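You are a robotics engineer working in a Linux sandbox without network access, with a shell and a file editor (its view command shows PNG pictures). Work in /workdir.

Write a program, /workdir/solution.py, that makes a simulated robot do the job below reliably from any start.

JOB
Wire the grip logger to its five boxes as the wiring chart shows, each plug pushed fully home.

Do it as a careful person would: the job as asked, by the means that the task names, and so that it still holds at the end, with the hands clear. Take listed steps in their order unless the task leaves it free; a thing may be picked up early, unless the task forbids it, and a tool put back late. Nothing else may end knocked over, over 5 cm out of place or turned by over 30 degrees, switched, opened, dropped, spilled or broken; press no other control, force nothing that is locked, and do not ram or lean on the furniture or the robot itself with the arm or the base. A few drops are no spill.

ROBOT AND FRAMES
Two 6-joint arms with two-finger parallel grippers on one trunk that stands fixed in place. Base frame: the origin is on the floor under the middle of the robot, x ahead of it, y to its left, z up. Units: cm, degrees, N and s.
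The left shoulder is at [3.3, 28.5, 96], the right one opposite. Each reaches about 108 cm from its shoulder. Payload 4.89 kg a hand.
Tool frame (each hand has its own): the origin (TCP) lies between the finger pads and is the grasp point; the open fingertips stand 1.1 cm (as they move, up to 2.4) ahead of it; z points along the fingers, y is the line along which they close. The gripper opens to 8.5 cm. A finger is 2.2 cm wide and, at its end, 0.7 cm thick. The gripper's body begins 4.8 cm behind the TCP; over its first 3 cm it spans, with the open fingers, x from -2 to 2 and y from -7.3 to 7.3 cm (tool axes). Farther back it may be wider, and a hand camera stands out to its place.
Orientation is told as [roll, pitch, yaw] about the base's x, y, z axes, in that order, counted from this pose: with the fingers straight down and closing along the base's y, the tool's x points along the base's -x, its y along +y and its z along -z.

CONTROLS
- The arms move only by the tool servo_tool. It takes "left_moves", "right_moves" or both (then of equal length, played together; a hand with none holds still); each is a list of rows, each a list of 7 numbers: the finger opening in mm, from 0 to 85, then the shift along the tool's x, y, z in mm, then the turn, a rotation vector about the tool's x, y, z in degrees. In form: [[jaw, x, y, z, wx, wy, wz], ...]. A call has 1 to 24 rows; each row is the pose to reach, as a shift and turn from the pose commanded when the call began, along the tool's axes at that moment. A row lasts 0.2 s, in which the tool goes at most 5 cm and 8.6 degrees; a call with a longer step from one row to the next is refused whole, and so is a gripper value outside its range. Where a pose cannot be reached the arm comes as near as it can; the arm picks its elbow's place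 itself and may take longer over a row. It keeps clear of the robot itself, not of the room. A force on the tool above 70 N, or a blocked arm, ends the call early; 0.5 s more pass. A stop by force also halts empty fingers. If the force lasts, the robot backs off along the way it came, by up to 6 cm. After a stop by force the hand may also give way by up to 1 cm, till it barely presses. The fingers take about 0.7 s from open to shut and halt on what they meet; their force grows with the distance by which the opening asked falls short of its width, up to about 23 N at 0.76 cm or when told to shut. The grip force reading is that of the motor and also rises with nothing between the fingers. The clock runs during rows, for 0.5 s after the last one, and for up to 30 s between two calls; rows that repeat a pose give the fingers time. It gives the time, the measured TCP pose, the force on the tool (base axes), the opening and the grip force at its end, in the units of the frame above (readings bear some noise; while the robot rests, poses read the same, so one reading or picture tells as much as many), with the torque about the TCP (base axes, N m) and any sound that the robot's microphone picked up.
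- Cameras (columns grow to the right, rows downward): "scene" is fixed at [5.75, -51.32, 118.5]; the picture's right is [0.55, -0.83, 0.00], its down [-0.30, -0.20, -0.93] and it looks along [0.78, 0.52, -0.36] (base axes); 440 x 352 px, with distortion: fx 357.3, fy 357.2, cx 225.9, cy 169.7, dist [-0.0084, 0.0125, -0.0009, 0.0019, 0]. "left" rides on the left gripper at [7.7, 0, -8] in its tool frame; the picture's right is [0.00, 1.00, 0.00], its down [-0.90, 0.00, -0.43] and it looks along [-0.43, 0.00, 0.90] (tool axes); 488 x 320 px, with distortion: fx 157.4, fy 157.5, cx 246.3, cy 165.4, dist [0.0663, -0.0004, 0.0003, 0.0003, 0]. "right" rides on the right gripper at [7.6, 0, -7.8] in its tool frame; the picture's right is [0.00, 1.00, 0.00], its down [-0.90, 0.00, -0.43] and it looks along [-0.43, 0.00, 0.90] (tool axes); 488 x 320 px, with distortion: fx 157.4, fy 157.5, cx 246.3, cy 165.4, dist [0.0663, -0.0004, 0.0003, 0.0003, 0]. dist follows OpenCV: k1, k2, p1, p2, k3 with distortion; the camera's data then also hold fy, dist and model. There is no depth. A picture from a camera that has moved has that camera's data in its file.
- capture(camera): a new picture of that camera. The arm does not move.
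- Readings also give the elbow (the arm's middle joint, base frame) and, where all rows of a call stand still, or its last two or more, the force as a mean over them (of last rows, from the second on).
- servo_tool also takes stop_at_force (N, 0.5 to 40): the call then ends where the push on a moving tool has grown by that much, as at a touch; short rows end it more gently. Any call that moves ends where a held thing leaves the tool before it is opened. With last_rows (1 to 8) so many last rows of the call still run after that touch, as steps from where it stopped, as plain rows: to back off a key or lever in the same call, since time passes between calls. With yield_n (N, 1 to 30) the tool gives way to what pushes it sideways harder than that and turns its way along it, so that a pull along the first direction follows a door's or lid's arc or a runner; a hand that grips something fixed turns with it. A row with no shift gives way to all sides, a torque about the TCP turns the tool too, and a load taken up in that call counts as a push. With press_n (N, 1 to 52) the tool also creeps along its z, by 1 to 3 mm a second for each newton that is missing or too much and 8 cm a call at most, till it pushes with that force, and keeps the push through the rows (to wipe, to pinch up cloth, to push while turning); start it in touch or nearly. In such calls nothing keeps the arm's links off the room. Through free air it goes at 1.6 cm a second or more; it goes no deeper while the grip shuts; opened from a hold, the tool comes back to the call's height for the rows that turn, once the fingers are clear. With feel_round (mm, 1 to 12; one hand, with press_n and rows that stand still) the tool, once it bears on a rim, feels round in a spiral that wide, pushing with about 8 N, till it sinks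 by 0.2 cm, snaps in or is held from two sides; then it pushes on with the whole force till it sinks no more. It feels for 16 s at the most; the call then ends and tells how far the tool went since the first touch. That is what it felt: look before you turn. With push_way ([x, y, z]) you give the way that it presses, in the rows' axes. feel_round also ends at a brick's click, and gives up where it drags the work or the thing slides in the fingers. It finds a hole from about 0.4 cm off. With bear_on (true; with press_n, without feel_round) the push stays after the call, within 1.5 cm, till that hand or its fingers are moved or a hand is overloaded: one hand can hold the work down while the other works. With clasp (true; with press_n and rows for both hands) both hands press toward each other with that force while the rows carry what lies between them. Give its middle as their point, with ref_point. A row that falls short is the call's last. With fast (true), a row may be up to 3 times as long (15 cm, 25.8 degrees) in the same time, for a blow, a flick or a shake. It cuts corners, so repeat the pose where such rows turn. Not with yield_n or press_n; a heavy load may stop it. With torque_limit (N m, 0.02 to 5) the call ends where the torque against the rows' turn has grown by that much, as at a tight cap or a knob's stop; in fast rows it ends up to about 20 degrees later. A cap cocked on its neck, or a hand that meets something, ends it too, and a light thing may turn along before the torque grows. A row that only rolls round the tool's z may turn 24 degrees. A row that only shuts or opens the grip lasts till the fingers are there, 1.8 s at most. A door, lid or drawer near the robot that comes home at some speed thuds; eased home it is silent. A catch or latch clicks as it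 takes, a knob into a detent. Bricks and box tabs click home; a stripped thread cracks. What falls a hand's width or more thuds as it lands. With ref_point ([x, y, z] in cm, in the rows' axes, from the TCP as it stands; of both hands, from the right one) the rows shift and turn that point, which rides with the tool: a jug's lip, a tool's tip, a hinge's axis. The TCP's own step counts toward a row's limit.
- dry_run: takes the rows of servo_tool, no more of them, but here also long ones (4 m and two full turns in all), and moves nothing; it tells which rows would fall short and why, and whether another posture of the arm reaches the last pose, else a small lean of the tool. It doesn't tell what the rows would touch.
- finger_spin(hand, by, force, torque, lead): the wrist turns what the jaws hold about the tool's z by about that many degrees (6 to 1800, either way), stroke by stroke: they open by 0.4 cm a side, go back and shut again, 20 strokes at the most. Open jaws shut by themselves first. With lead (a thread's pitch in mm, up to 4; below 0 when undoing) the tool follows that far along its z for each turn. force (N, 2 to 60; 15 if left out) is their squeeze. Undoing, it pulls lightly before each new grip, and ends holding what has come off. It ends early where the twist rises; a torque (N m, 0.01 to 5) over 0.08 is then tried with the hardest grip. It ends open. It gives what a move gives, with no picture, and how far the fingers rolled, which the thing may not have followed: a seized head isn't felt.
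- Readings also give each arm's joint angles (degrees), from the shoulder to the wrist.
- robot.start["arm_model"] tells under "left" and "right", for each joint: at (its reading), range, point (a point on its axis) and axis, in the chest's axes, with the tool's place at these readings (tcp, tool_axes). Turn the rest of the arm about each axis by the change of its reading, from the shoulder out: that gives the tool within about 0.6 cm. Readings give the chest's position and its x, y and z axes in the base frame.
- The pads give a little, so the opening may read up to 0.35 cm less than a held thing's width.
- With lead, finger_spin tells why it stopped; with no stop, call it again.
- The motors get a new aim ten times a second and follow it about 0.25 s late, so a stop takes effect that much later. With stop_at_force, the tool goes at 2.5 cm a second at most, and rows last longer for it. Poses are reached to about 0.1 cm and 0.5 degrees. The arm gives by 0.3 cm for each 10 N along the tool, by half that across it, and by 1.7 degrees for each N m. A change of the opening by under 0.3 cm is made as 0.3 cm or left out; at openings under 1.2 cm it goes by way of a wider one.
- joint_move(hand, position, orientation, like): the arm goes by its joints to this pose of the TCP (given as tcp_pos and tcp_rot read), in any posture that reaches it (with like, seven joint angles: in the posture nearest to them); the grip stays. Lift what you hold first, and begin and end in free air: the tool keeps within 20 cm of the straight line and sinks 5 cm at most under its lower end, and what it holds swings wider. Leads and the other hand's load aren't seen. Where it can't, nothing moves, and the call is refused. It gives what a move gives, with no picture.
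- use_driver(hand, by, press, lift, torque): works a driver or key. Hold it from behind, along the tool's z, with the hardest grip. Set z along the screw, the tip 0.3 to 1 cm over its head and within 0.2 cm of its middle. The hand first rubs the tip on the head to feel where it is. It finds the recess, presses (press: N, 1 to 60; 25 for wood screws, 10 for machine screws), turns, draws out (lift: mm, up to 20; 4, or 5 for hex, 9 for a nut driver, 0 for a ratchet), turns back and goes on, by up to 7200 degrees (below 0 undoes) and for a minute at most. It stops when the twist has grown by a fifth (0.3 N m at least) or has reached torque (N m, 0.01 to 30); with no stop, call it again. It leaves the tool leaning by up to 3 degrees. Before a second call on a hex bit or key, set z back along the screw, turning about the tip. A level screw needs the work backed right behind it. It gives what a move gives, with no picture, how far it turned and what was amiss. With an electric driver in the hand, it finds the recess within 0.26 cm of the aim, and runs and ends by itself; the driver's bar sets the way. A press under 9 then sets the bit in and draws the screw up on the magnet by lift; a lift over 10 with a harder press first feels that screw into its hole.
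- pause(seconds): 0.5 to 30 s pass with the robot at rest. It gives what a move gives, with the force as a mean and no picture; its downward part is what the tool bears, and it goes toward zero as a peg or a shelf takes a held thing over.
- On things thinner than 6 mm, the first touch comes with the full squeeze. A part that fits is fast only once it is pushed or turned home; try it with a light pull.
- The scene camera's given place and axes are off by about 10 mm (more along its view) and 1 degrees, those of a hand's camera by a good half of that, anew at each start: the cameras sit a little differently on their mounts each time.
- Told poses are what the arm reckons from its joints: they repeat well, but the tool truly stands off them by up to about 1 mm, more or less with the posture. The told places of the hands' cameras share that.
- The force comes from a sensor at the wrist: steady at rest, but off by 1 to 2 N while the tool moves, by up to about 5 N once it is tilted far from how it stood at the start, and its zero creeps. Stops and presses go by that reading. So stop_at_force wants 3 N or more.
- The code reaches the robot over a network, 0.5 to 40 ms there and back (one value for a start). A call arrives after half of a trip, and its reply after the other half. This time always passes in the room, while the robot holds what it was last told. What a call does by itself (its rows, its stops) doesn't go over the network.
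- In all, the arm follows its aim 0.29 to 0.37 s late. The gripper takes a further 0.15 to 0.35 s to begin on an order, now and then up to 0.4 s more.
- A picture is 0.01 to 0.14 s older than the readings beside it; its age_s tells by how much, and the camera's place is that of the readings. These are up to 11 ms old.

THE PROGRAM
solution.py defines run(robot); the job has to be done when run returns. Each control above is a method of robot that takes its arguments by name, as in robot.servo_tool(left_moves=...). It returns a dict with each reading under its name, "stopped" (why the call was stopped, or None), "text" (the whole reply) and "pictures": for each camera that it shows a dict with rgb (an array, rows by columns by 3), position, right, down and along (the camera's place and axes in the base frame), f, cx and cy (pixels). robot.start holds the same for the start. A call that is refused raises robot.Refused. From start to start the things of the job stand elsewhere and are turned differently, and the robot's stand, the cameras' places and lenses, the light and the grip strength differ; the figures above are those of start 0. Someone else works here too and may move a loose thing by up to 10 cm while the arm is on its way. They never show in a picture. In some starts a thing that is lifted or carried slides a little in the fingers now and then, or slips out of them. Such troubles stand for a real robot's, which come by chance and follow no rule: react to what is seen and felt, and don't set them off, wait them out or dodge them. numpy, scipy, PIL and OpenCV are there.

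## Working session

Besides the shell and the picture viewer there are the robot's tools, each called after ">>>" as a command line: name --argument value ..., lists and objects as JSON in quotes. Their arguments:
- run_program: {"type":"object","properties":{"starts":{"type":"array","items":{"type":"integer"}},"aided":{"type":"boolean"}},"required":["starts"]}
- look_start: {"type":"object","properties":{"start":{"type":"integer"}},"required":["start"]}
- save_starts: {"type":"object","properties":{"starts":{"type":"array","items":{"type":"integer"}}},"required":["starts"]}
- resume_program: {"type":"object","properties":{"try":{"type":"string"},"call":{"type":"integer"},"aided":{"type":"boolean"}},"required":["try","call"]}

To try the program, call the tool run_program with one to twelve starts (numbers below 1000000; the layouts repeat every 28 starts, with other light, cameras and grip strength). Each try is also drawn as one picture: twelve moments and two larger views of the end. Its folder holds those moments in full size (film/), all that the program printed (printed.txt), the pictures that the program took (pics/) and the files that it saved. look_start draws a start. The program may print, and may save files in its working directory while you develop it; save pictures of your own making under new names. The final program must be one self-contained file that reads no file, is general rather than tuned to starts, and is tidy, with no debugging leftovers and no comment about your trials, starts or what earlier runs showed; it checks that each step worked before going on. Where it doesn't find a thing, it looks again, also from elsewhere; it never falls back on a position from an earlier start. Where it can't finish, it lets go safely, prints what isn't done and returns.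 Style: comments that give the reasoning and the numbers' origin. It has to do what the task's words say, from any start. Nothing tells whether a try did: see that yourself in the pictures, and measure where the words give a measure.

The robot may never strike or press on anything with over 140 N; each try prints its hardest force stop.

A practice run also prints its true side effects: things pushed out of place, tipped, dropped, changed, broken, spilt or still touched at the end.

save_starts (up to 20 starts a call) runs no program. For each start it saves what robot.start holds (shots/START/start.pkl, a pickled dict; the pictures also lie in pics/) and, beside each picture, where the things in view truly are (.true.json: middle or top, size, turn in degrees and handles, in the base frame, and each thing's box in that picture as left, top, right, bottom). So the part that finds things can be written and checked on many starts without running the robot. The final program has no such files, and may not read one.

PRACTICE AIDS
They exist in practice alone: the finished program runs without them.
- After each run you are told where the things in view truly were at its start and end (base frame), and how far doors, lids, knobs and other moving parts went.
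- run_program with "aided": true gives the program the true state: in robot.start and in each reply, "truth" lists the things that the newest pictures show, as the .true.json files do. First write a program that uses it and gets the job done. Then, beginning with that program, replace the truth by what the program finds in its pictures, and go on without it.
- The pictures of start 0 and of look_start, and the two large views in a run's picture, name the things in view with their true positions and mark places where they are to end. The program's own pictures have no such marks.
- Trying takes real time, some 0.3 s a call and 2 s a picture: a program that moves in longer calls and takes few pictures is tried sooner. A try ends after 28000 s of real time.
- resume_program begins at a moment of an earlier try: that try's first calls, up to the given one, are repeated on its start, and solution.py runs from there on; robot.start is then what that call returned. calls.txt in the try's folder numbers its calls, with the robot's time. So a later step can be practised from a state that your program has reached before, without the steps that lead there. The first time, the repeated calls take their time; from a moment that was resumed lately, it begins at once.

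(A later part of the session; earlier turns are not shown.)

>>> run_program --starts '[236,237,238,239,240,241,242,243]' --aided false

```text
start 236: the program ran to its end; ended at 852 s after 493 calls; force stops 0; side effects: none; picture: runs/025_start236/film.png
truly, at the start (base frame, cm): black lead middle [80.3, 6.5, 74.2]; black plug middle [71.1, 3.1, 74.6], turned 76.0 degrees; black plug middle [73.9, 14.1, 74.6], turned 76.0 degrees; red lead middle [81.7, 25.7, 74.3]; red plug middle [73.2, 20.9, 74.7], turned 97.0 degrees; red plug middle [71.7, 32.2, 74.7], turned 97.0 degrees; yellow lead middle [77.6, -12.0, 74.3]; yellow plug middle [66.7, -13.8, 74.7], turned 68.0 degrees; yellow plug middle [71.0, -3.2, 74.7], turned 68.0 degrees; white lead middle [82.4, -43.8, 74.3]; white plug middle [81.3, -48.8, 74.5], turned 110.0 degrees; white plug middle [77.3, -38.1, 74.5], turned 110.0 degrees; green lead middle [77.5, -28.8, 74.3]; green plug middle [66.7, -31.5, 74.6], turned 53.0 degrees; green plug middle [74.9, -20.3, 74.6], turned 42.0 degrees
truly, at the end (base frame, cm): black lead middle [76.9, 13.3, 75.8]; black plug middle [85.1, 1.8, 77.6], turned -90.0 degrees; black plug middle [85.1, 24.4, 77.6], turned -88.0 degrees; red lead middle [75.7, 4.4, 75.5]; red plug middle [85.9, -2.6, 77.6], turned -90.0 degrees; red plug middle [85.9, 12.5, 77.6], turned -90.0 degrees; yellow lead middle [76.4, -16.6, 75.3]; yellow plug middle [85.9, -25.6, 77.6], turned -89.0 degrees; yellow plug middle [85.9, -7.0, 77.6], turned -91.0 degrees; white lead middle [77.1, -24.0, 75.7]; white plug middle [85.0, -35.5, 77.6], turned -90.0 degrees; white plug middle [85.0, -11.5, 77.6], turned -90.0 degrees; green lead middle [79.8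, -30.0, 76.8]; green plug middle [85.2, -45.5, 77.6], turned -90.0 degrees; green plug middle [85.2, -15.8, 77.6], turned -90.0 degrees
All ten plugs are home.

start 237: the program ran to its end; ended at 832 s after 472 calls; force stops 0; side effects: none; picture: runs/025_start237/film.png
truly, at the start (base frame, cm): black lead middle [77.4, 7.5, 74.5]; black plug middle [70.8, -3.4, 74.6], turned 84.0 degrees; black plug middle [72.0, 8.0, 74.7], turned 84.0 degrees; red lead middle [83.1, 30.0, 74.3]; red plug middle [75.4, 28.1, 74.7], turned 80.0 degrees; red plug middle [77.4, 39.3, 74.7], turned 80.0 degrees; yellow lead middle [82.2, 1.9, 76.0]; yellow plug middle [81.6, -7.9, 74.7], turned 107.0 degrees; yellow plug middle [78.3, 3.0, 74.7], turned 107.0 degrees; white lead middle [78.5, -44.7, 74.2]; white plug middle [69.4, -48.3, 74.5], turned 76.0 degrees; white plug middle [72.2, -37.2, 74.5], turned 76.0 degrees; green lead middle [77.3, -27.7, 74.2]; green plug middle [68.7, -32.1, 74.6], turned 81.0 degrees; green plug middle [70.5, -20.9, 74.6], turned 81.0 degrees
truly, at the end (base frame, cm): black lead middle [77.7, 16.6, 75.7]; black plug middle [85.1, 6.8, 77.6], turned -90.0 degrees; black plug middle [85.1, 29.5, 77.6], turned -90.0 degrees; red lead middle [76.9, 12.9, 75.7]; red plug middle [85.9, 2.4, 77.6], turned -90.0 degrees; red plug middle [85.9, 17.5, 77.6], turned -90.0 degrees; yellow lead middle [79.4, -5.6, 76.6]; yellow plug middle [85.9, -20.5, 77.6], turned -90.0 degrees; yellow plug middle [85.9, -2.0, 77.6], turned -90.0 degrees; white lead middle [76.0, -18.5, 75.6]; white plug middle [85.0, -30.5, 77.6], turned -90.0 degrees; white plug middle [85.1, -6.4, 77.6], turned -90.0 degrees; green lead middle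 [77.3, -25.7, 75.2]; green plug middle [85.3, -40.5, 77.6], turned -90.0 degrees; green plug middle [85.3, -10.8, 77.6], turned -90.0 degrees
All ten plugs are home.

start 238: the program ran to its end; ended at 1460 s after 799 calls; force stops 0; side effects: none; picture: runs/025_start238/film.png
truly, at the start (base frame, cm): black lead middle [77.6, 10.7, 74.2]; black plug middle [67.8, 9.3, 74.6], turned 63.0 degrees; black plug middle [73.0, 19.4, 74.6], turned 63.0 degrees; red lead middle [81.4, 32.7, 74.3]; red plug middle [71.4, 27.8, 74.7], turned 86.0 degrees; red plug middle [72.2, 39.1, 74.7], turned 86.0 degrees; yellow lead middle [80.3, -2.6, 74.3]; yellow plug middle [73.7, -11.3, 74.7], turned 111.0 degrees; yellow plug middle [69.5, -0.7, 74.7], turned 111.0 degrees; white lead middle [82.4, -38.5, 74.3]; white plug middle [81.2, -46.3, 74.5], turned 91.0 degrees; white plug middle [81.0, -34.9, 74.5], turned 91.0 degrees; green lead middle [77.9, -22.0, 74.2]; green plug middle [70.7, -28.5, 74.6], turned 96.0 degrees; green plug middle [69.5, -17.2, 74.6], turned 96.0 degrees
truly, at the end (base frame, cm): black lead middle [76.7, 18.3, 75.5]; black plug middle [85.1, 6.8, 77.6], turned -92.0 degrees; black plug middle [85.1, 29.5, 77.6], turned -90.0 degrees; red lead middle [75.4, 9.8, 75.4]; red plug middle [85.9, 2.3, 77.6], turned -89.0 degrees; red plug middle [85.9, 17.5, 77.6], turned -90.0 degrees; yellow lead middle [76.3, -11.5, 75.5]; yellow plug middle [85.9, -20.5, 77.6], turned -91.0 degrees; yellow plug middle [85.9, -2.1, 77.6], turned -89.0 degrees; white lead middle [77.3, -18.4, 75.8]; white plug middle [85.0, -30.5, 77.6], turned -90.0 degrees; white plug middle [84.9, -6.6, 77.6], turned -83.0 degrees; green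 lead middle [78.3, -23.4, 75.6]; green plug middle [85.2, -40.5, 77.6], turned -90.0 degrees; green plug middle [85.2, -10.8, 77.6], turned -90.0 degrees
All ten plugs are home.

start 239: the program ran to its end; ended at 1284 s after 720 calls; force stops 0; side effects: none; picture: runs/025_start239/film.png
truly, at the start (base frame, cm): black lead middle [76.8, 22.4, 74.2]; black plug middle [68.5, 16.9, 74.6], turned 89.0 degrees; black plug middle [68.8, 28.3, 74.6], turned 89.0 degrees; red lead middle [81.3, 36.1, 74.3]; red plug middle [71.1, 35.2, 74.7], turned 58.0 degrees; red plug middle [77.2, 44.9, 74.7], turned 58.0 degrees; yellow lead middle [82.0, -0.1, 74.3]; yellow plug middle [73.2, -5.1, 74.7], turned 70.0 degrees; yellow plug middle [77.1, 5.6, 74.7], turned 70.0 degrees; white lead middle [82.7, -33.6, 75.3]; white plug middle [86.1, -42.9, 74.5], turned 113.0 degrees; white plug middle [81.2, -32.7, 74.8], turned 131.0 degrees; green lead middle [74.0, -17.7, 74.2]; green plug middle [65.5, -22.2, 74.6], turned 82.0 degrees; green plug middle [67.1, -10.9, 74.6], turned 82.0 degrees
truly, at the end (base frame, cm): black lead middle [76.8, 23.2, 75.3]; black plug middle [85.1, 11.8, 77.6], turned -90.0 degrees; black plug middle [85.1, 34.5, 77.6], turned -90.0 degrees; red lead middle [75.4, 15.2, 75.6]; red plug middle [85.9, 7.3, 77.6], turned -89.0 degrees; red plug middle [85.9, 22.5, 77.6], turned -90.0 degrees; yellow lead middle [77.9, -6.3, 76.4]; yellow plug middle [85.9, -15.5, 77.6], turned -90.0 degrees; yellow plug middle [85.9, 3.0, 77.6], turned -90.0 degrees; white lead middle [78.3, -11.1, 76.7]; white plug middle [85.0, -25.5, 77.6], turned -90.0 degrees; white plug middle [85.0, -1.4, 77.6], turned -90.0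 degrees; green lead middle [76.7, -18.5, 76.5]; green plug middle [85.2, -35.5, 77.6], turned -90.0 degrees; green plug middle [85.2, -5.8, 77.6], turned -90.0 degrees
All ten plugs are home.

start 240: the program ran to its end; ended at 970 s after 532 calls; force stops 0; side effects: none; picture: runs/025_start240/film.png
truly, at the start (base frame, cm): black lead middle [74.5, 23.0, 74.2]; black plug middle [66.8, 16.7, 74.6], turned 94.0 degrees; black plug middle [65.9, 28.0, 74.6], turned 94.0 degrees; red lead middle [83.7, 39.0, 74.5]; red plug middle [77.1, 36.2, 74.8], turned 105.0 degrees; red plug middle [75.6, 47.4, 74.7], turned 108.0 degrees; yellow lead middle [82.9, 5.1, 74.3]; yellow plug middle [78.4, -2.5, 74.7], turned 92.0 degrees; yellow plug middle [78.0, 8.9, 74.7], turned 92.0 degrees; white lead middle [75.6, -23.2, 74.3]; white plug middle [72.7, -32.6, 74.5], turned 128.0 degrees; white plug middle [65.8, -23.6, 74.5], turned 128.0 degrees; green lead middle [76.1, -14.3, 74.3]; green plug middle [66.9, -17.1, 74.7], turned 71.0 degrees; green plug middle [70.3, -6.0, 74.6], turned 72.0 degrees
truly, at the end (base frame, cm): black lead middle [78.5, 26.7, 76.0]; black plug middle [85.1, 16.8, 77.6], turned -90.0 degrees; black plug middle [85.1, 39.5, 77.6], turned -90.0 degrees; red lead middle [77.0, 21.1, 75.6]; red plug middle [85.9, 12.4, 77.6], turned -90.0 degrees; red plug middle [85.9, 27.5, 77.6], turned -90.0 degrees; yellow lead middle [80.7, -4.0, 75.9]; yellow plug middle [85.9, -10.5, 77.6], turned -90.0 degrees; yellow plug middle [85.9, 8.0, 77.6], turned -90.0 degrees; white lead middle [76.4, -9.0, 75.4]; white plug middle [85.0, -20.5, 77.6], turned -90.0 degrees; white plug middle [85.0, 3.6, 77.6], turned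 -90.0 degrees; green lead middle [78.0, -15.1, 75.7]; green plug middle [85.2, -30.6, 77.6], turned -90.0 degrees; green plug middle [85.3, -0.8, 77.6], turned -90.0 degrees
All ten plugs are home.

start 241: the program ran to its end; ended at 888 s after 499 calls; force stops 0; side effects: none; picture: runs/025_start241/film.png
truly, at the start (base frame, cm): black lead middle [82.2, 13.1, 74.2]; black plug middle [79.5, 8.5, 74.6], turned 108.0 degrees; black plug middle [75.9, 19.3, 74.6], turned 108.0 degrees; red lead middle [85.8, 41.6, 74.3]; red plug middle [78.4, 33.3, 74.7], turned 108.0 degrees; red plug middle [74.9, 44.2, 74.7], turned 108.0 degrees; yellow lead middle [79.7, -3.5, 74.3]; yellow plug middle [72.0, -11.3, 74.7], turned 104.0 degrees; yellow plug middle [69.3, -0.2, 74.7], turned 104.0 degrees; white lead middle [82.8, -40.8, 74.3]; white plug middle [82.6, -53.1, 74.5], turned 117.0 degrees; white plug middle [77.3, -43.0, 74.6], turned 118.0 degrees; green lead middle [76.8, -19.5, 74.2]; green plug middle [71.7, -27.7, 74.6], turned 112.0 degrees; green plug middle [67.5, -17.1, 74.6], turned 112.0 degrees
truly, at the end (base frame, cm): black lead middle [77.4, 17.7, 75.7]; black plug middle [85.1, 6.8, 77.6], turned -90.0 degrees; black plug middle [85.1, 29.5, 77.6], turned -90.0 degrees; red lead middle [75.3, 9.9, 75.4]; red plug middle [85.9, 2.3, 77.6], turned -89.0 degrees; red plug middle [85.9, 17.5, 77.6], turned -90.0 degrees; yellow lead middle [76.4, -11.6, 75.3]; yellow plug middle [85.9, -20.5, 77.6], turned -90.0 degrees; yellow plug middle [85.9, -2.1, 77.6], turned -89.0 degrees; white lead middle [75.6, -19.0, 75.4]; white plug middle [85.0, -30.5, 77.6], turned -90.0 degrees; white plug middle [85.0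, -6.4, 77.6], turned -90.0 degrees; green lead middle [77.1, -25.5, 75.3]; green plug middle [85.2, -40.5, 77.6], turned -92.0 degrees; green plug middle [85.2, -10.8, 77.6], turned -90.0 degrees
All ten plugs are home.

start 242: the program ran to its end; ended at 878 s after 509 calls; force stops 0; side effects: none; picture: runs/025_start242/film.png
truly, at the start (base frame, cm): black lead middle [77.5, 8.0, 74.2]; black plug middle [71.7, -0.1, 74.6], turned 109.0 degrees; black plug middle [67.9, 10.7, 74.6], turned 109.0 degrees; red lead middle [81.7, 23.2, 74.3]; red plug middle [72.6, 16.8, 74.7], turned 94.0 degrees; red plug middle [71.7, 28.2, 74.7], turned 95.0 degrees; yellow lead middle [82.6, -9.7, 74.6]; yellow plug middle [75.2, -13.2, 74.7], turned 67.0 degrees; yellow plug middle [79.6, -2.7, 74.7], turned 67.0 degrees; white lead middle [82.8, -43.8, 74.3]; white plug middle [82.9, -55.0, 74.5], turned 116.0 degrees; white plug middle [77.4, -44.4, 75.0], turned 113.0 degrees; green lead middle [78.0, -23.1, 74.2]; green plug middle [73.1, -31.4, 74.6], turned 113.0 degrees; green plug middle [68.6, -21.0, 74.6], turned 113.0 degrees
truly, at the end (base frame, cm): black lead middle [76.8, 13.3, 75.5]; black plug middle [85.1, 1.8, 77.6], turned -90.0 degrees; black plug middle [85.1, 24.5, 77.6], turned -90.0 degrees; red lead middle [75.4, 4.8, 75.4]; red plug middle [85.9, -2.7, 77.6], turned -90.0 degrees; red plug middle [85.9, 12.5, 77.6], turned -90.0 degrees; yellow lead middle [79.2, -12.6, 76.0]; yellow plug middle [85.9, -25.5, 77.6], turned -90.0 degrees; yellow plug middle [85.9, -7.0, 77.6], turned -90.0 degrees; white lead middle [75.6, -24.1, 75.6]; white plug middle [85.0, -35.5, 77.6], turned -90.0 degrees; white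 plug middle [85.0, -11.4, 77.6], turned -90.0 degrees; green lead middle [78.0, -30.4, 76.4]; green plug middle [85.2, -45.4, 77.6], turned -94.0 degrees; green plug middle [85.2, -15.8, 77.6], turned -90.0 degrees
All ten plugs are home.

start 243: the program ran to its end; ended at 1012 s after 568 calls; force stops 0; side effects: none; picture: runs/025_start243/film.png
truly, at the start (base frame, cm): black lead middle [78.2, 16.6, 74.2]; black plug middle [73.4, 7.9, 74.6], turned 116.0 degrees; black plug middle [68.4, 18.1, 74.6], turned 116.0 degrees; red lead middle [82.8, 28.9, 75.6]; red plug middle [81.7, 23.1, 74.7], turned 79.0 degrees; red plug middle [78.9, 34.4, 74.9], turned 104.0 degrees; yellow lead middle [80.0, -8.1, 74.3]; yellow plug middle [69.0, -9.1, 74.7], turned 64.0 degrees; yellow plug middle [74.1, 1.1, 74.7], turned 64.0 degrees; white lead middle [74.7, -36.3, 74.2]; white plug middle [67.1, -42.5, 74.5], turned 94.0 degrees; white plug middle [66.3, -31.1, 74.5], turned 94.0 degrees; green lead middle [82.7, -21.2, 74.5]; green plug middle [82.6, -28.1, 74.6], turned 106.0 degrees; green plug middle [79.5, -17.1, 74.6], turned 106.0 degrees
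truly, at the end (base frame, cm): black lead middle [78.8, 17.6, 76.2]; black plug middle [85.1, 6.8, 77.6], turned -90.0 degrees; black plug middle [85.1, 29.5, 77.6], turned -90.0 degrees; red lead middle [79.0, 11.6, 76.4]; red plug middle [85.9, 2.3, 77.6], turned -90.0 degrees; red plug middle [85.9, 17.5, 77.6], turned -90.0 degrees; yellow lead middle [76.7, -11.6, 75.3]; yellow plug middle [85.9, -20.5, 77.6], turned -90.0 degrees; yellow plug middle [85.9, -2.0, 77.6], turned -90.0 degrees; white lead middle [75.5, -18.7, 75.6]; white plug middle [85.0, -30.5, 77.6], turned -90.0 degrees; white plug middle [85.0, -6.4, 77.6], turned -90.0 degrees; green lead middle [80.4, -29.2, 75.8]; green plug middle [85.2, -40.6, 77.6], turned -90.0 degrees; green plug middle [85.2, -10.8, 77.6], turned -91.0 degrees
All ten plugs are home.
```

```bash
cd /workdir; md5sum solution.py dev/final_b.py; ls runs | tail -40; ls runs/024_start229; head -30 runs/024_start229/calls.txt; wc -l runs/024_start229/calls.txt
```

```text
c8c79d5b675b382430a6cb16b43f927a  solution.py
c8c79d5b675b382430a6cb16b43f927a  dev/final_b.py
022_start101
022_start102
022_start103
022_start85
022_start86
022_start88
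022_start93
022_start96
022_start97
022_start98
022_start99
023_start216
023_start217
023_start218
023_start219
023_start220
023_start221
023_start222
023_start223
023_start224
023_start225
023_start226
023_start227
024_start228
024_start229
024_start230
024_start231
024_start232
024_start233
024_start234
024_start235
025_start236
025_start237
025_start238
025_start239
025_start240
025_start241
025_start242
025_start243
mock
calls.txt
film
film.png
pics
printed.txt
solution.py
1 2.0 s servo_tool
2 2.0 s capture
3 2.1 s capture
4 4.5 s servo_tool
5 4.5 s capture
6 4.5 s capture
7 6.2 s servo_tool
8 6.2 s capture
9 6.2 s capture
10 7.8 s servo_tool
11 7.8 s capture
12 7.8 s capture
13 9.7 s servo_tool
14 9.7 s capture
15 9.7 s capture
16 10.9 s servo_tool
17 10.9 s capture
18 10.9 s capture
19 12.8 s servo_tool
20 12.8 s capture
21 12.8 s capture
22 39.4 s servo_tool
23 39.4 s capture
24 43.0 s servo_tool
25 43.0 s capture
26 44.7 s servo_tool
27 44.7 s capture
28 46.4 s servo_tool
29 46.4 s capture
30 52.0 s servo_tool
543 runs/024_start229/calls.txt
```

```bash
cd /workdir; wc -l src/*; cat src/10_head*
```

```text
  148 src/10_head.py
  190 src/20_view.py
  375 src/30_plugs.py
  187 src/40_arms.py
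  229 src/50_grasps.py
  605 src/60_job.py
 1734 total
"""Wire the grip logger to its five boxes.

The hand cameras first survey the row of sockets from several sides, which also shows how each
camera really sits on its mount. Then plug after plug is found on the bench, taken from above
with the camera over its cord, turned towards its socket, pushed home and tried with a light pull.
A plug that lies badly is first laid elsewhere, or drawn free by its cord. At the end each plug is
pressed once more, and one that stands out further than the others is taken out and put in anew.

Units are cm, degrees and N, in the base frame unless a comment says otherwise.
"""
import functools
import itertools
import math
from dataclasses import dataclass, replace

import cv2
import numpy as np
from scipy import ndimage
from scipy.optimize import least_squares
from scipy.spatial.transform import Rotation

UP = np.array([0.0, 0.0, 1.0])
HANDS = ("left", "right")


# ------------------------------------------------------------------ the things on the bench
# Sizes and spacings were measured in rectified pictures of the hand cameras.

@dataclass(frozen=True)
class Shape:
    """A kind of plug: a box-shaped body with a pin in front, and the hole that takes it."""
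    length: float
    width: float
    height: float
    pin: float
    pin_width: float
    pin_height: float
    round: bool

    def rolled(self):
        return replace(self, width=self.height, height=self.width,
                       pin_width=self.pin_height, pin_height=self.pin_width)


JACK = Shape(3.0, 1.5, 1.5, 3.0, 0.64, 0.64, True)
PLUGS = {
    "black": Shape(2.6, 1.3, 1.3, 0.95, 0.55, 0.55, True),
    "red": JACK,
    "yellow": JACK,
    "white": Shape(2.6, 1.7, 1.1, 0.9, 1.2, 0.45, False),
    "green": Shape(2.6, 1.5, 1.3, 1.3, 1.17, 0.8, False),
}
RELIEF = 1.2          # length of the cone between a plug's body and its cord
CORD_RADIUS = 0.23

# The wiring chart, as it is printed on the card behind the boxes: each socket with the lead that
# it takes. The number is its place along the row, to the left of the logger's middle socket.
CHART = (
    ("SUPPLY", "black", 31.5), ("LEFT FINGER", "red", 19.5),
    ("POWER", "black", 8.8), ("CH A", "red", 4.4), ("CH B", "yellow", 0.0),
    ("VIDEO", "white", -4.4), ("NET", "green", -8.8),
    ("RIGHT FINGER", "yellow", -18.5), ("CAMERA", "white", -28.5), ("NETWORK", "green", -38.5),
)
# Each housing: the socket in the middle of its front, how far behind that socket it begins,
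# and its width, depth and height. The last two are the camera box's lens and the room in
# which the chart stands.
HOUSINGS = (
    ("SUPPLY", 0.0, 7.4, 8.4, 7.4), ("LEFT FINGER", 0.0, 7.0, 7.0, 7.2),
    ("CH B", 0.0, 23.0, 9.0, 8.4), ("RIGHT FINGER", 0.0, 7.0, 7.0, 7.2),
    ("CAMERA", 0.0, 6.0, 6.0, 7.4), ("NETWORK", 0.0, 7.0, 8.0, 7.4),
    ("CAMERA", 3.0, 2.8, 3.2, 9.8), ("VIDEO", 11.5, 60.0, 20.0, 30.0),
)
BENCH_Z = 74.0        # the bench's top
SOCKET_Z = BENCH_Z + 3.6
ROW_X = 86.5          # where the search for the row's front begins
BENCH_DEPTH = 25.6    # from the row's front to the bench's near edge
BENCH_HALF = 66.0     # the bench reaches at least this far to each side of the logger


def heading(yaw):
    """The level unit vector that points along this yaw."""
    return np.array([math.cos(math.radians(yaw)), math.sin(math.radians(yaw)), 0.0])


def wrap(angle):
    return (angle + 180.0) % 360.0 - 180.0


def frame(yaw, pitch=0.0):
    """Columns: ahead (raised by pitch), to the left, and up."""
    ahead, left = heading(yaw), heading(yaw + 90.0)
    c, s = math.cos(math.radians(pitch)), math.sin(math.radians(pitch))
    return np.column_stack([c * ahead + s * UP, left, c * UP - s * ahead])


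def ramp(value, low, high):
    """0 at low, 1 at high, straight in between."""
    return np.clip((value - low) / (high - low), 0.0, 1.0)


@dataclass(eq=False)
class Socket:
    name: str
    lead: str
    place: np.ndarray     # the middle of the hole's mouth
    side: float           # 1 for the left one of its lead's two sockets, -1 for the right one
    filled: bool = False
    failures: int = 0     # attempts to fill it that came to nothing
    spots: tuple = ()     # where its plug has been laid down on the way

    @property
    def shape(self):
        return PLUGS[self.lead]


class Row:
    """The ten sockets and the housings that carry them. All face the same way."""

    def __init__(self, places, yaw=0.0):
        self.yaw = yaw
        self.axes = frame(yaw)
        self.inward = self.axes[:, 0]
        self.sockets = []
        for (name, lead, _), place in zip(CHART, places):
            self.sockets.append(Socket(name, lead, place, -1.0 if any(s.lead == lead for s in self.sockets) else 1.0))
        by_name = {s.name: s.place for s in self.sockets}
        self.middle = by_name["CH B"]
        self.housings = []    # the lowest and the highest corner of each, in the row's axes
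        for name, behind, width, depth, height in HOUSINGS:
            x, y, _ = by_name[name] @ self.axes
            self.housings.append((np.array([x + behind, y - width / 2, BENCH_Z]),
                                  np.array([x + behind + depth, y + width / 2, BENCH_Z + height])))

    def depth(self, points):
        """How far points lie behind the row's front (negative: before it)."""
        return (points - self.middle) @ self.inward

    def clearance(self, points):
        """Distance of each point from the nearest housing or seated plug, with what is under that."""
        blocks = list(self.housings)
        for socket in self.sockets:
            if socket.filled:
                shape, (x, y, z) = socket.shape, socket.place @ self.axes
                blocks.append((np.array([x - shape.length - RELIEF, y - shape.width / 2, BENCH_Z]),
                               np.array([x, y + shape.width / 2, z + shape.height / 2])))
        local = points @ self.axes
        return np.min([np.linalg.norm(np.maximum(np.maximum(low - local, local - high), 0.0), axis=-1)
                       for low, high in blocks], axis=0)
```

```bash
cd /workdir; cat src/60_job.py
```

```text
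# ------------------------------------------------------------------ handling a plug

STIFFNESS = 31.0      # N per cm by which the arm gives under a push on a plug
SIDE_STIFFNESS = 50.0     # the same across the push, where it is 30 to 45; more keeps the yielding calm
PUSH = 24.0           # the stiffest plug goes home with about 18; from about 28 it slides in the pads
SNAG = 14.0           # a dragged lead pulls with 1 or 2 N; much more means that a cord has caught
STRADDLE = 0.95       # an opening that passes a plug's relief, 0.86 thick, but not the slimmest body
ROLL = 50.0           # a flat plug that stands on its side tips over from 41 degrees


class Hold:
    """One grasp, from closing the fingers to letting go."""

    def __init__(self, rig, row, grasp):
        self.rig, self.row, self.grasp, self.hand = rig, row, grasp, grasp.hand
        self.width = None       # of what the fingers have shut on; None while they are open
        self.unloaded = None    # the force as it reads before a push

    def come_down(self, pose):
        arrived = (self.rig.move(self.hand, pose.moved(4.0 * UP))
                   and self.rig.move(self.hand, pose, step=0.5, stop_at_force=12.0))
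        note_hand(self.rig, self.hand, "down")  #D
        return arrived

    def closes_to(self, opening):
        """Close the fingers that far. True if nothing holds them up; 0.17 cm short, they squeeze with 5 N."""
        free = self.rig.set_jaws(self.hand, opening) < opening + 0.17
        note("    soft", round(self.rig.width(self.hand) - opening, 2), self.rig.reading[self.hand + "_finger_force"], opening)  #D
        note_hand(self.rig, self.hand, "HELDUP", look=True) if not free else 0  #D
        return free

    def take(self):
        """Come down and pinch. True if the fingers hold something of the expected width."""
        rig, hand, grasp = self.rig, self.hand, self.grasp
        # A cord that is crushed beside the plug can shoot out and jolt the arm, so the fingers feel for one first.
        if self.come_down(grasp.pose) and self.closes_to(grasp.gauge + 0.1 if grasp.on_body else STRADDLE):
            self.width = rig.set_jaws(hand, 0.0)
            note_hand(rig, hand, "shut", look=True)  #D
            grasp.offset[2] += grasp.pose.place[2] - rig.tool(hand)[0][2]
            expected = (self.is_square() or self.is_on_side()) if grasp.on_body else 0.15 < self.width < 1.0
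            if expected and rig.is_at(hand, grasp.pose, 0.8):
                return True
        self.let_go(max(grasp.opening, rig.width(hand) + 0.5))
        return False

    def is_square(self):
        """Whether the pads lie on the body's two sides; a cord caught with it adds 0.15 cm and more."""
        return abs(self.width - self.grasp.gauge) < 0.1

    def is_on_side(self):
        return not self.is_square() and abs(self.width - PLUGS[self.grasp.plug.lead].height) < 0.1

    def holds(self):
        return self.width is not None and self.rig.width(self.hand) > self.width - 0.15

    def let_go(self, opening):
        rig, hand = self.rig, self.hand
        rig.set_jaws(hand, opening)
        self.width, pose = None, rig.pose(hand)
        clear = pose.moved(-3.0 * pose.axes[:, 2])
        rig.move(hand, clear, replace(clear.at_height(TRAVEL_Z), roll=0.0), step=3.0)

    def carry(self, goal, height):
        """Lift the plug and bring it to 2.5 cm over a pose. True if it is still held.

        If something holds it back, it is returned to where it lay: there the cords are slack.
        """
        rig, hand, row = self.rig, self.hand, self.row
        start = rig.pose(hand)
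        path = [start.moved(0.4 * UP)]
        if self.grasp.back_out:
            path.append(path[-1].moved(-self.grasp.back_out * heading(self.grasp.plug.yaw)))
            path.append(path[-1].moved(2.0 * UP))
            self.grasp.back_out = 0.0
        # Nearer to the row than 6.5 cm, a plug could rise into a seated one or swing into a housing.
        grip = path[-1].place + fingertip(self.width) * start.axes[:, 2]
        if row.depth(grip) > -6.5:
            path.append(path[-1].moved(-(row.depth(grip) + 6.5) * row.inward))
        across = [path[-1].at_height(height), goal.at_height(height)]
        if not all(has_room(pose, self.width, row) for pose in Rig.between(hand, across, 3.0)):
            across = [pose.at_height(TRAVEL_Z) for pose in across]
        arrived = rig.move(hand, *path, *across, goal.moved(2.5 * UP), step=2.0, stop_at_force=SNAG)
        note_hand(rig, hand, "carried")  #D
        if not arrived and self.holds():
            note_hand(rig, hand, "SNAGGED", look=True)  #D
            if rig.move(hand, path[-1].at_height(rig.pose(hand).place[2]), *path[::-1], step=2.0, stop_at_force=SNAG):
                rig.move(hand, start, step=0.4, stop_at_force=6.0)
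        if not (arrived and self.holds()):
            self.let_go(self.grasp.opening)
        return self.holds()

    def lay_down(self, pose, roll=0.0):
        """Lay the plug on the bench; with a roll, so that it tips over as the fingers open. True if it got there."""
        rig, hand, grasp = self.rig, self.hand, self.grasp
        if roll:
            body = pose.axes.T @ frame(pose.yaw + 180.0 * grasp.backwards) @ grasp.offset
            rolled = within_spin(hand, replace(pose, roll=roll))
            rolled = rolled.moved((pose.axes - rolled.axes) @ body)
            lowest = (rolled.place + gripper_points(grasp.opening) @ rolled.axes.T)[:, 2].min()
            pose = rolled.moved((BENCH_Z + 0.1 - lowest) * UP)
        note("lay", pose.place, round(pose.yaw), roll)  #D
        if not self.carry(grasp.drawn_from(pose), CARRY_Z if roll else SHIFT_Z):
            return False
        rig.move(hand, pose.moved(0.6 * UP), pose, step=0.4, stop_at_force=6.0)
        note_hand(rig, hand, "laid", look=True)  #D
        self.let_go(grasp.opening)
        return True

    def way_home(self, socket):
        return self.grasp.carrying(seated_plug(socket, self.row)).place - self.rig.tool(self.hand)[0]

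    def short_of(self, socket):
        return self.way_home(socket) @ self.row.inward

    def pushing(self):
        return (self.unloaded - self.rig.force(self.hand)) @ self.row.inward

    def side_load(self):
        return self.rig.force(self.hand) - self.unloaded + self.pushing() * self.row.inward

    def aim_for(self, force, yielding=False):
        """Shift the hand's aim by as much as gives that push if the plug stays where it is."""
        shift = (force - self.pushing()) / STIFFNESS * self.row.inward + yielding * self.side_load() / SIDE_STIFFNESS
        self.rig.nudge(self.hand, shift, math.ceil(np.linalg.norm(shift) / 0.35) or 1)

    def push(self, socket, straight=False):
        """Push till the plug stops. A straight push, for a pin in its hole, also yields sideways.

        A stretched arm bears down with half the force of its push, which can jam the pin.
        """
        for _ in range(12):
            firm = self.pushing() > PUSH - 2.5 and not (straight and np.linalg.norm(self.side_load()) > 4.5)
            if firm or self.short_of(socket) < -0.5 or not self.holds():
                break
            self.aim_for(PUSH, straight)
        note("    push", round(self.short_of(socket), 2), round(self.pushing(), 1), self.rig.width(self.hand), _, self.side_load())  #D

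    def is_fast(self):
        """Whether the plug withstands a light pull. Some come out with 3 N, so the pull begins from rest."""
        self.aim_for(3.0)
        self.aim_for(-4.0)
        note("    pull", 0, round(self.pushing(), 1))  #D
        return self.holds() and self.pushing() < -1.7

    def feel_for_hole(self):
        rig, hand = self.rig, self.hand
        way = [float(part) for part in self.row.inward @ rig.tool(hand)[1]]
        rig.servo({hand: [(np.zeros(3), np.zeros(3))] * 2}, press_n=12.0, feel_round=5.0, push_way=way)
        note_hand(rig, hand, "FEEL", look=True)  #D

    def enter(self, socket):
        """Push the plug, which is at the hole or in it, in. True if it is so deep that it would stay by itself."""
        self.unloaded = self.rig.force(self.hand)
        self.push(socket)
        # On the hole's rim even the shortest pin stops 0.5 cm short, with the pads' give.
        arrived = abs(self.short_of(socket)) < 0.25
        if not self.is_fast():
            if not self.holds():
                return False
            self.feel_for_hole()
            self.push(socket)
            if not (self.is_fast() or arrived):
                return False
        self.push(socket, straight=self.short_of(socket) > 0.4)
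        return self.holds() and self.short_of(socket) < 0.5 * socket.shape.pin + 0.05

    def seat(self, socket):
        """Push the plug, which is in its hole, fully home, and only then let go. True if that was done."""
        rig, hand = self.rig, self.hand
        for _ in range(4):
            # A plug that sits askew in the pads jams before it is home; let go, it lines up with the hole.
            self.aim_for(1.0, yielding=True)
            rig.set_jaws(hand, self.width + 0.5)
            # The hand may have yielded, or the plug may have slid back in the pads.
            astray = self.way_home(socket) - max(self.short_of(socket), 0.0) * self.row.inward
            if np.linalg.norm(astray) > 0.3:
                rig.nudge(hand, astray)
            rig.set_jaws(hand, 0.0)
            if not self.holds():
                note("FELL")  #D
                break
            self.push(socket, straight=True)
            if abs(self.short_of(socket)) < 0.4:
                self.aim_for(3.0, yielding=True)
                self.let_go(self.width + 1.0)
                return True
        return False

    def insert(self, socket):
        """True if the plug is home. If it didn't go in, the hand still holds it before the socket."""
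        rig, hand = self.rig, self.hand
        before = self.grasp.before(socket, self.row)
        if not (self.carry(before, CARRY_Z) and rig.move(hand, before, step=0.5, stop_at_force=10.0)):
            return False
        note_hand(rig, hand, "before", look=True)  #D
        if self.enter(socket) and self.seat(socket):
            return True
        note_hand(rig, hand, "BLOCKED", look=True)  #D
        self.aim_for(0.0, yielding=True)
        rig.move(hand, before, step=0.5)
        return False

    def press(self, socket):
        """Push on the back of a seated plug, with the fingers astride its relief, where nothing can slip.

        Gives how far the plug then stands out; None if the fingers didn't get behind it.
        """
        short = None
        if self.come_down(self.grasp.pose.moved(-STANDOFF * self.row.inward)):
            astride = self.closes_to(STRADDLE)
            self.width, self.unloaded = 0.0, self.rig.force(self.hand)
            self.push(socket, straight=True)
            # The push may have wedged the fingers open and onto the body.
            short = self.short_of(socket) if astride and self.rig.width(self.hand) < STRADDLE + 0.2 else None
            note_hand(self.rig, self.hand, "pressed", look=True)  #D
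            self.aim_for(0.0, yielding=True)
        self.let_go(self.grasp.opening)
        return short


# ------------------------------------------------------------------ the job

ASIDE = 14.0          # of a view from beside a plug, which then sees it 33 degrees from above
OVERVIEW_X, OVERVIEW_Z = -18.0, BENCH_Z + 25.0    # of the camera; x counts from the row's front
PARKED = {hand: Pose(np.array([52.0, 45.0 * side_of(hand), 100.0]), 0.0) for hand in HANDS}
# For each hand, the views that fix the sockets: the camera's place from the logger's middle socket
# (ahead, to the left, up), then yaw and tilt. The wide angles between them give the depth.
SURVEY = {
    "left": (((-18.5, 33.0, 12.5), -35.0, 38.0), ((-19.0, 21.0, 9.0), 0.0, 42.0),
             ((-18.5, 9.0, 12.5), 30.0, 38.0), ((-14.5, 16.0, 19.5), 0.0, 10.0)),
    "right": (((-18.5, -12.0, 12.5), -35.0, 38.0), ((-19.0, -23.0, 9.0), 0.0, 42.0),
              ((-18.5, -35.0, 12.5), 35.0, 38.0), ((-14.5, -22.0, 19.5), 0.0, 10.0)),
}
SWEEP = {"left": (8.0, 32.0), "right": (-16.0, -40.0)}    # overviews, along the row
# A lead that is done hangs over the bench between its sockets, so those leads come first whose
# plugs lie under another's span.
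ORDER = ("green", "yellow", "white", "black", "red")


class Job:
    def __init__(self, robot):
        self.rig = Rig(robot)
        self.row = None
        self.loose = {lead: [] for lead in PLUGS}     # the plugs last seen lying on the bench
        self.plans = []       # made since the last time that anything was touched
        self.failed = []      # grasps that came to nothing
        self.hand = "right"   # the one that is over the bench
        self.order = []       # of the leads

    # ---- looking

    def look_with_both(self, poses):
        self.rig.jaws = dict.fromkeys(HANDS, 8.5)
        self.rig.follow({hand: [pose] for hand, pose in poses.items()})
        return [self.rig.look(hand) for hand in poses]

    def overview(self, y, x=OVERVIEW_X):
        return camera_pose((self.row.middle[0] + x, y, OVERVIEW_Z), 0.0, 5.0)

    def sweep(self):
        return [view for ys in zip(SWEEP["left"], SWEEP["right"]) for view in self.look_with_both(
            {hand: self.overview(self.row.middle[1] + y) for hand, y in zip(HANDS, ys)})]

    def survey(self, aside, back):
        """Find the sockets and correct the cameras' mounts, beginning so far aside and back. True if that worked."""
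        views = self.look_with_both({
            hand: camera_pose((ROW_X - 20.0 - back, aside * side_of(hand) - 4.0, BENCH_Z + 17.0), 0.0, 32.0)
            for hand in HANDS})
        self.row = find_row(views)
        if self.row is None:
            return False
        for stops in zip(SURVEY["left"], SURVEY["right"]):
            views += self.look_with_both({hand: camera_pose(self.row.middle + eye + (-back, 0.0, back), yaw, tilt)
                                          for hand, (eye, yaw, tilt) in zip(HANDS, stops)})
        overviews = self.sweep()
        self.row, mounts, agreeing = adjust(views + overviews, self.row)
        note("survey", self.row.middle, self.row.yaw, mounts, agreeing)  #D
        # Each camera sees some 25 to 45 holes. A wrong fit explains only a few of them.
        if min(agreeing.values()) < 15:
            return False
        self.rig.mounts = mounts
        for view in overviews:
            self.take_stock(Plan(view, self.row), *PLUGS)
        # A lead that hangs across another's socket has to be out of the way first.
        for lead in ORDER:
            for socket in self.open_sockets(lead):
                self.order += leads_across(socket, self.row, views + overviews)
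            self.order.append(lead)
        self.order = list(dict.fromkeys(self.order))
        note("ORDER", self.order) if tuple(self.order) != ORDER else 0  #D
        return True

< truncated lines 294-329 >
...""
        hand, above = grasp.hand, replace(grasp.pose.at_height(TRAVEL_Z), tilt=TILTS[0])
        # The camera sits 8.5 cm behind the fingers; with it straight above, heights don't shift anything.
        poses = [within_spin(hand, replace(above, tilt=tilt).moved(frame(above.yaw) @ (ahead, share * aside, 0.0)))
                 for share in (1.0, 0.7) for ahead in (6.0, 3.0, 0.0) for tilt in (above.tilt, grasp.pose.tilt)]
        pose = next((pose for pose in poses if in_reach(hand, pose) and has_room(pose, 8.5, self.row, 1.0)), None)
        if pose is None:
            return None
        self.rig.jaws[hand] = 8.5
        self.bring(hand, pose)
        return Plan(self.rig.look(hand), self.row)

    def search(self, lead):
        """Look for the lead's loose plugs: where they were, then from other sides and from over the bench's edge."""
        known = self.loose[lead] or self.open_sockets(lead)
        y = np.mean([thing.centre[1] if isinstance(thing, Plug) else thing.place[1] for thing in known])
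        self.plans = []
        for aside, x in ((0.0, OVERVIEW_X), (-14.0, -12.0), (-30.0, OVERVIEW_X), (0.0, -BENCH_DEPTH),
                         (30.0, OVERVIEW_X), (14.0, -12.0)):
            self.take_stock(self.look_from(self.overview(np.clip(y + aside, -58.0, 50.0), x)), lead)
            if len(self.loose[lead]) == len(self.open_sockets(lead)):
                return

    # ---- wiring

    def choose(self, lead):
        """The plug to take next, its socket, and where the lead's other end is."""
        plugs, sockets = sorted(self.loose[lead], key=lambda p: -p.centre[1]), self.open_sockets(lead)
        if len(plugs) == 1:
            seated = next((s.place for s in self.row.sockets if s.lead == lead and s.filled), None)
            return plugs[0], min(sockets, key=lambda s: np.linalg.norm(s.place - plugs[0].centre)), seated
        # The left plug goes into the left socket, so that the lead never crosses itself. That end
        # comes first which draws the cord out, as a slack cord may fall on the other plug.
        options = [(plug, socket, other.centre) for plug, socket, other in zip(plugs, sockets, plugs[::-1])]
        return max(options, key=lambda o: np.linalg.norm(o[1].place - o[2]) - 10.0 * o[1].failures)

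    def measure(self, grasp):
        """Look at a grasp's plug from both sides and from above. Gives it as it lies now; None if it is gone."""
        lead, old = grasp.plug.lead, grasp.plug
        towards = np.sign((self.rig.pose(grasp.hand).place - old.centre) @ heading(grasp.pose.yaw + 90.0)) or 1.0
        near, above, far = (self.look_over(grasp, aside * towards) for aside in (ASIDE, 0.0, -ASIDE))
        if above is None:
            return None
        self.take_stock(above, lead)
        plug = min(self.loose[lead], key=lambda p: np.linalg.norm(p.centre - old.centre), default=old)
        if plug is old or np.linalg.norm(plug.centre - old.centre) > 8.0:
            return None
        fitter = Fitter({plan: plan.evidence(lead, plan.unseated) for plan in (near, above, far) if plan})
        measured = fitter.measure(plug)
        note_measure(fitter, plug, measured)  #D
        self.loose[lead] = [measured if other is plug else other for other in self.loose[lead]]
        # The views disagree if someone has moved the plug between them.
        return measured if measured.match > 0.55 * plug.match else None

    def attempt(self, plug, socket, partner):
        """Take one plug to its socket, or at least to a better place. True if either was done."""
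        note("TASK", plug.lead, plug.centre, round(plug.yaw), socket.name)  #D
        measured = False
        for _ in range(4):
            planner = Planner(self.row, self.plans, plug, socket, partner)
            grasp = planner.grasp(self.failed)
            if grasp is None:
                note("NOGRASP")  #D
                self.draw_out(plug.lead, plug.centre)
                return False
            if measured:
                # A loop of its own cord would ride along on the pin and be pinched against the plate.
                if socket.failures % 3 < 2 and self.plans[-1].is_looped(plug):
                    note("LOOPED")  #D
                    if self.draw_out(plug.lead, plug.centre):
                        return False
                return self.handle(planner, grasp)
            plug = self.measure(grasp)
            if plug is None:
                break
            # The views were from above it and from its sides only if it lay about as expected.
            measured = (np.linalg.norm(plug.centre - grasp.plug.centre) < 4.0
                        and abs(heading(plug.yaw) @ heading(grasp.plug.yaw)) > 0.8)
        note("UNSURE")  #D
        return False

    def reach_for(self, grasp):
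        """A hold of what the grasp aims at; None if the fingers didn't get it."""
        self.rig.jaws[grasp.hand] = grasp.opening
        hold = Hold(self.rig, self.row, grasp)
        if self.bring(grasp.hand, grasp.pose.at_height(TRAVEL_Z)) and hold.take():
            return hold
        self.failed.append(grasp)
        return None

    def handle(self, planner, grasp):
        plug, socket = grasp.plug, planner.socket
        note_pick(grasp, grasp.serves(socket, self.row))  #D
        hold = self.reach_for(grasp)
        if hold is None:
            return False
        # The fingers tell better than the pictures whether the plug lies flat.
        plug.on_side = grasp.on_body and hold.is_on_side()
        direct = grasp.serves(socket, self.row)
        if direct and hold.insert(socket):
            socket.filled, socket.spots = True, ()
            self.loose[plug.lead].remove(plug)
            note("SEATED")  #D
            return True
        if hold.holds():
            pose = planner.resting_pose(grasp, self.rig.pose(grasp.hand).yaw, planner.spots()) or grasp.pose
            if hold.lay_down(pose, plug.on_side * ROLL * (-1) ** socket.failures):
                self.loose[plug.lead].remove(plug)
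                self.loose[plug.lead].append(lying_plug(plug.lead, pose.place, pose.yaw))
                socket.spots += (pose.place,)
                if direct:
                    self.clear_way(socket)
                return not direct and not plug.on_side
        elif hold.width is not None:
            hold.let_go(grasp.opening)
            if hold.unloaded is not None:
                # It left the fingers at the socket, and may hang in the hole.
                self.press_again(socket)
        note("LOST")  #D
        self.failed.append(grasp)
        return socket.filled

    def cord_grasp(self, plans, lead, worth):
        """The grasp of that free piece of the lead's cord whose place is worth most."""
        pieces = [piece for plan in plans for piece in plan.cord_pieces(lead) if self.row.depth(piece[0]) < -3.0]
        for place, yaw in sorted(pieces, key=lambda piece: -worth(piece[0])):
            # The piece is taken like the cord 3 cm behind a plug.
            grasps = list(grasps_of(lying_plug(lead, place + 3.0 * heading(yaw), yaw), self.row, -3.0, 0.12))
            if grasps:
                return min(grasps, key=lambda grasp: grasp.cost + abs(grasp.pose.yaw) / 60.0)
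        return None

    def draw_out(self, lead, stuck=None, stroke=10.0):
        """Draw a cord onto the open bench, away from a place or from where a plug hides. True if it was tried."""
        row = self.row
        ends = [s.place for s in row.sockets if s.lead == lead and s.filled]
        ends += [p.centre for p in self.loose[lead] if stuck is None or np.linalg.norm(p.centre - stuck) > 2.0]
        overhangs = [place for place in (plan.overhang(lead) for plan in self.plans) if place is not None]
        if stuck is None and overhangs:
            # A plug that hangs over the edge, by up to 20 cm, slides back unless it comes up in one go.
            stuck, stroke = overhangs[0], 24.0
        note("TASK", lead, np.zeros(3) if stuck is None else stuck, stroke, "DRAW")  #D

        def worth(place):
            """Near the plug, or else far from the lead's other end; and not where a grasp has failed."""
            tried = 8.0 * sum(np.linalg.norm(f.pose.place - place) < 3.5 for f in self.failed if not f.on_body)
            if stuck is not None:
                return -abs(np.linalg.norm(place - stuck) - 5.0) - tried
            return min((np.linalg.norm(place - end) for end in ends), default=0.0) - tried

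        rough = self.cord_grasp(self.plans, lead, worth)
        above = rough and self.look_over(rough)
        grasp = above and self.cord_grasp([above], lead, lambda place: -np.linalg.norm(place - rough.pose.place))
        if not grasp:
            return False
        start = grasp.pose.place
        stuck = start if stuck is None else stuck

        def cost(pose):
            """Little where the cord draws the plug by the stroke, to mid bench, without pulling on its other end."""
            drawn = np.linalg.norm(pose.place - stuck) - np.linalg.norm(start - stuck)
            strain = max([0.0] + [np.linalg.norm(pose.place - end) - 26.0 for end in ends])
            return (abs(drawn - stroke) + strain + 0.1 * np.linalg.norm(pose.place - start)
                    + 0.5 * abs(row.depth((pose.place + stuck) / 2) + BENCH_DEPTH / 2))

        goals = [grasp.pose.moved(row.axes @ (-depth - row.depth(start), aside, 0.1))
                 for depth in range(9, 22, 3) for aside in range(-24, 25, 3)]
        goal = min((goal for goal in goals if grasp.can_rest(goal, row)), key=cost, default=None)
        if goal:
            note_pick(grasp, False)  #D
            hold = self.reach_for(grasp)
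            if hold and not hold.lay_down(goal):
                self.failed.append(grasp)
        return goal is not None

    def clear_way(self, socket):
        """Draw away the cord that lies before a socket. If it arches up, a plug pinches it against the plate."""
        self.plans = [self.look_from(self.overview(socket.place[1], -9.0))]
        way = socket.place + rectangle((-5.0, 0.0), (-1.2, 1.3)) @ self.row.axes.T
        area, lead = max((self.plans[0].area_of(lead, way), lead) for lead in PLUGS)
        if area > 0.3:
            self.draw_out(lead, socket.place, 6.0)

    def wire(self, lead):
        for _ in range(12):
            sockets = self.open_sockets(lead)
            if not sockets:
                return
            self.search(lead)
            if not self.loose[lead]:
                note("NOTFOUND")  #D
                if self.draw_out(lead):
                    continue
                return
            plug, socket, partner = self.choose(lead)
            if not self.attempt(plug, socket, partner):
                socket.failures += 1
                if socket.failures % 4 == 0:
                    self.search(lead)
                    self.draw_out(lead, plug.centre)

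    def seen_gap(self, socket):
        """How far the plug stands out as seen from above, to about 0.2 cm; NaN if it doesn't show."""
        eye = socket.place + self.row.axes @ (-3.0, -4.0, TRAVEL_Z + 7.9 - SOCKET_Z)
        plan = self.look_from(camera_pose(eye, self.row.yaw - 90.0, 0.0))
        note_gap(self, plan, socket, plan.gap(socket, self.row))  #D
        return plan.gap(socket, self.row)

    def press_again(self, socket):
        """Push a plug home once more, as later leads have tugged at its cord. Gives what Hold.press gives."""
        note("TASK", socket.lead, socket.place, 0, "AGAIN " + socket.name)  #D
        socket.filled = False
        grasps = seated_grasps(socket, self.row, -socket.shape.length / 2 - PAD_HALF)
        for grasp in sorted(grasps, key=lambda grasp: grasp.cost + grasp.lean)[:1] * 3:
            self.rig.jaws[grasp.hand] = grasp.opening
            if self.bring(grasp.hand, grasp.pose.at_height(TRAVEL_Z)):
                short = Hold(self.rig, self.row, grasp).press(socket)
                if short is not None:
                    socket.filled = short > -0.4
                    return short if socket.filled else None
        # Where a cord lies in the fingers' way, a look has to do.
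        socket.filled = bool(self.seen_gap(socket) < 0.3)
        return None

    def check(self):
        """Press all seated plugs, and give the sockets whose plugs won't go home."""
        shorts = {socket: self.press_again(socket) for socket in self.row.sockets if socket.filled}
        note("SHORTS", *["-" if s is None else "%.2f" % s for s in shorts.values()])  #D
        shorts = {socket: short for socket, short in shorts.items() if short is not None}
        # A pinched cord keeps a plug 0.3 cm out. Comparing the plugs cancels the error of the row's place.
        home = [socket for socket, short in shorts.items() if short < np.median([*shorts.values()]) + 0.17]
        return [socket for socket in shorts if socket not in home and not self.looks_home(socket, home)]

    def looks_home(self, socket, home):
        """Whether a plug that felt proud looks as deep as its neighbours: a cord behind it feels the same."""
        neighbours = sorted(home, key=lambda other: np.linalg.norm(other.place - socket.place))[:3]
        gap, *others = [self.seen_gap(s) for s in [socket] + neighbours]
        return gap < np.nanmedian(others + [0.05]) + 0.15

    def take_out(self, socket):
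        """Pull a plug that won't go home, lay it on the bench, and clear the way for another try."""
        note("TASK", socket.lead, socket.place, 0, "OUT " + socket.name)  #D
        socket.filled = False
        grasps = seated_grasps(socket, self.row, pushing_grip(socket.shape) - 0.3)
        hold = grasps and self.reach_for(min(grasps, key=lambda grasp: grasp.cost))
        socket.filled = not hold
        if hold:
            self.rig.move(hold.hand, hold.grasp.before(socket, self.row), step=0.5)
            spot = lying_plug(socket.lead, socket.place - BENCH_DEPTH / 2 * self.row.inward, 45.0 * socket.side)
            hold.lay_down(hold.grasp.carrying(spot))
            self.clear_way(socket)

    def withdraw(self):
        rig = self.rig
        for _ in range(3):
            if rig.follow({hand: [rig.pose(hand).at_height(max(TRAVEL_Z, rig.pose(hand).place[2])), PARKED[hand]]
                           for hand in HANDS}):
                return


def run(robot):
    job = Job(robot)
    if any(job.survey(aside, back) for aside, back in ((20.0, 0.0), (30.0, 2.0), (14.0, 4.0), (24.0, 1.0))):
        proud = []
        for _ in range(4):
            for socket in proud:
                job.take_out(socket)
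            for lead in job.order:
                job.wire(lead)
            proud = job.check()
            missing = [f"{s.lead} lead in {s.name}" for s in job.row.sockets if not s.filled or s in proud]
            if not missing:
                break
    else:
        missing = ["everything, as the sockets weren't found"]
    job.withdraw()
    print("Not done: " + ", ".join(missing) if missing else "All ten plugs are home.")
```

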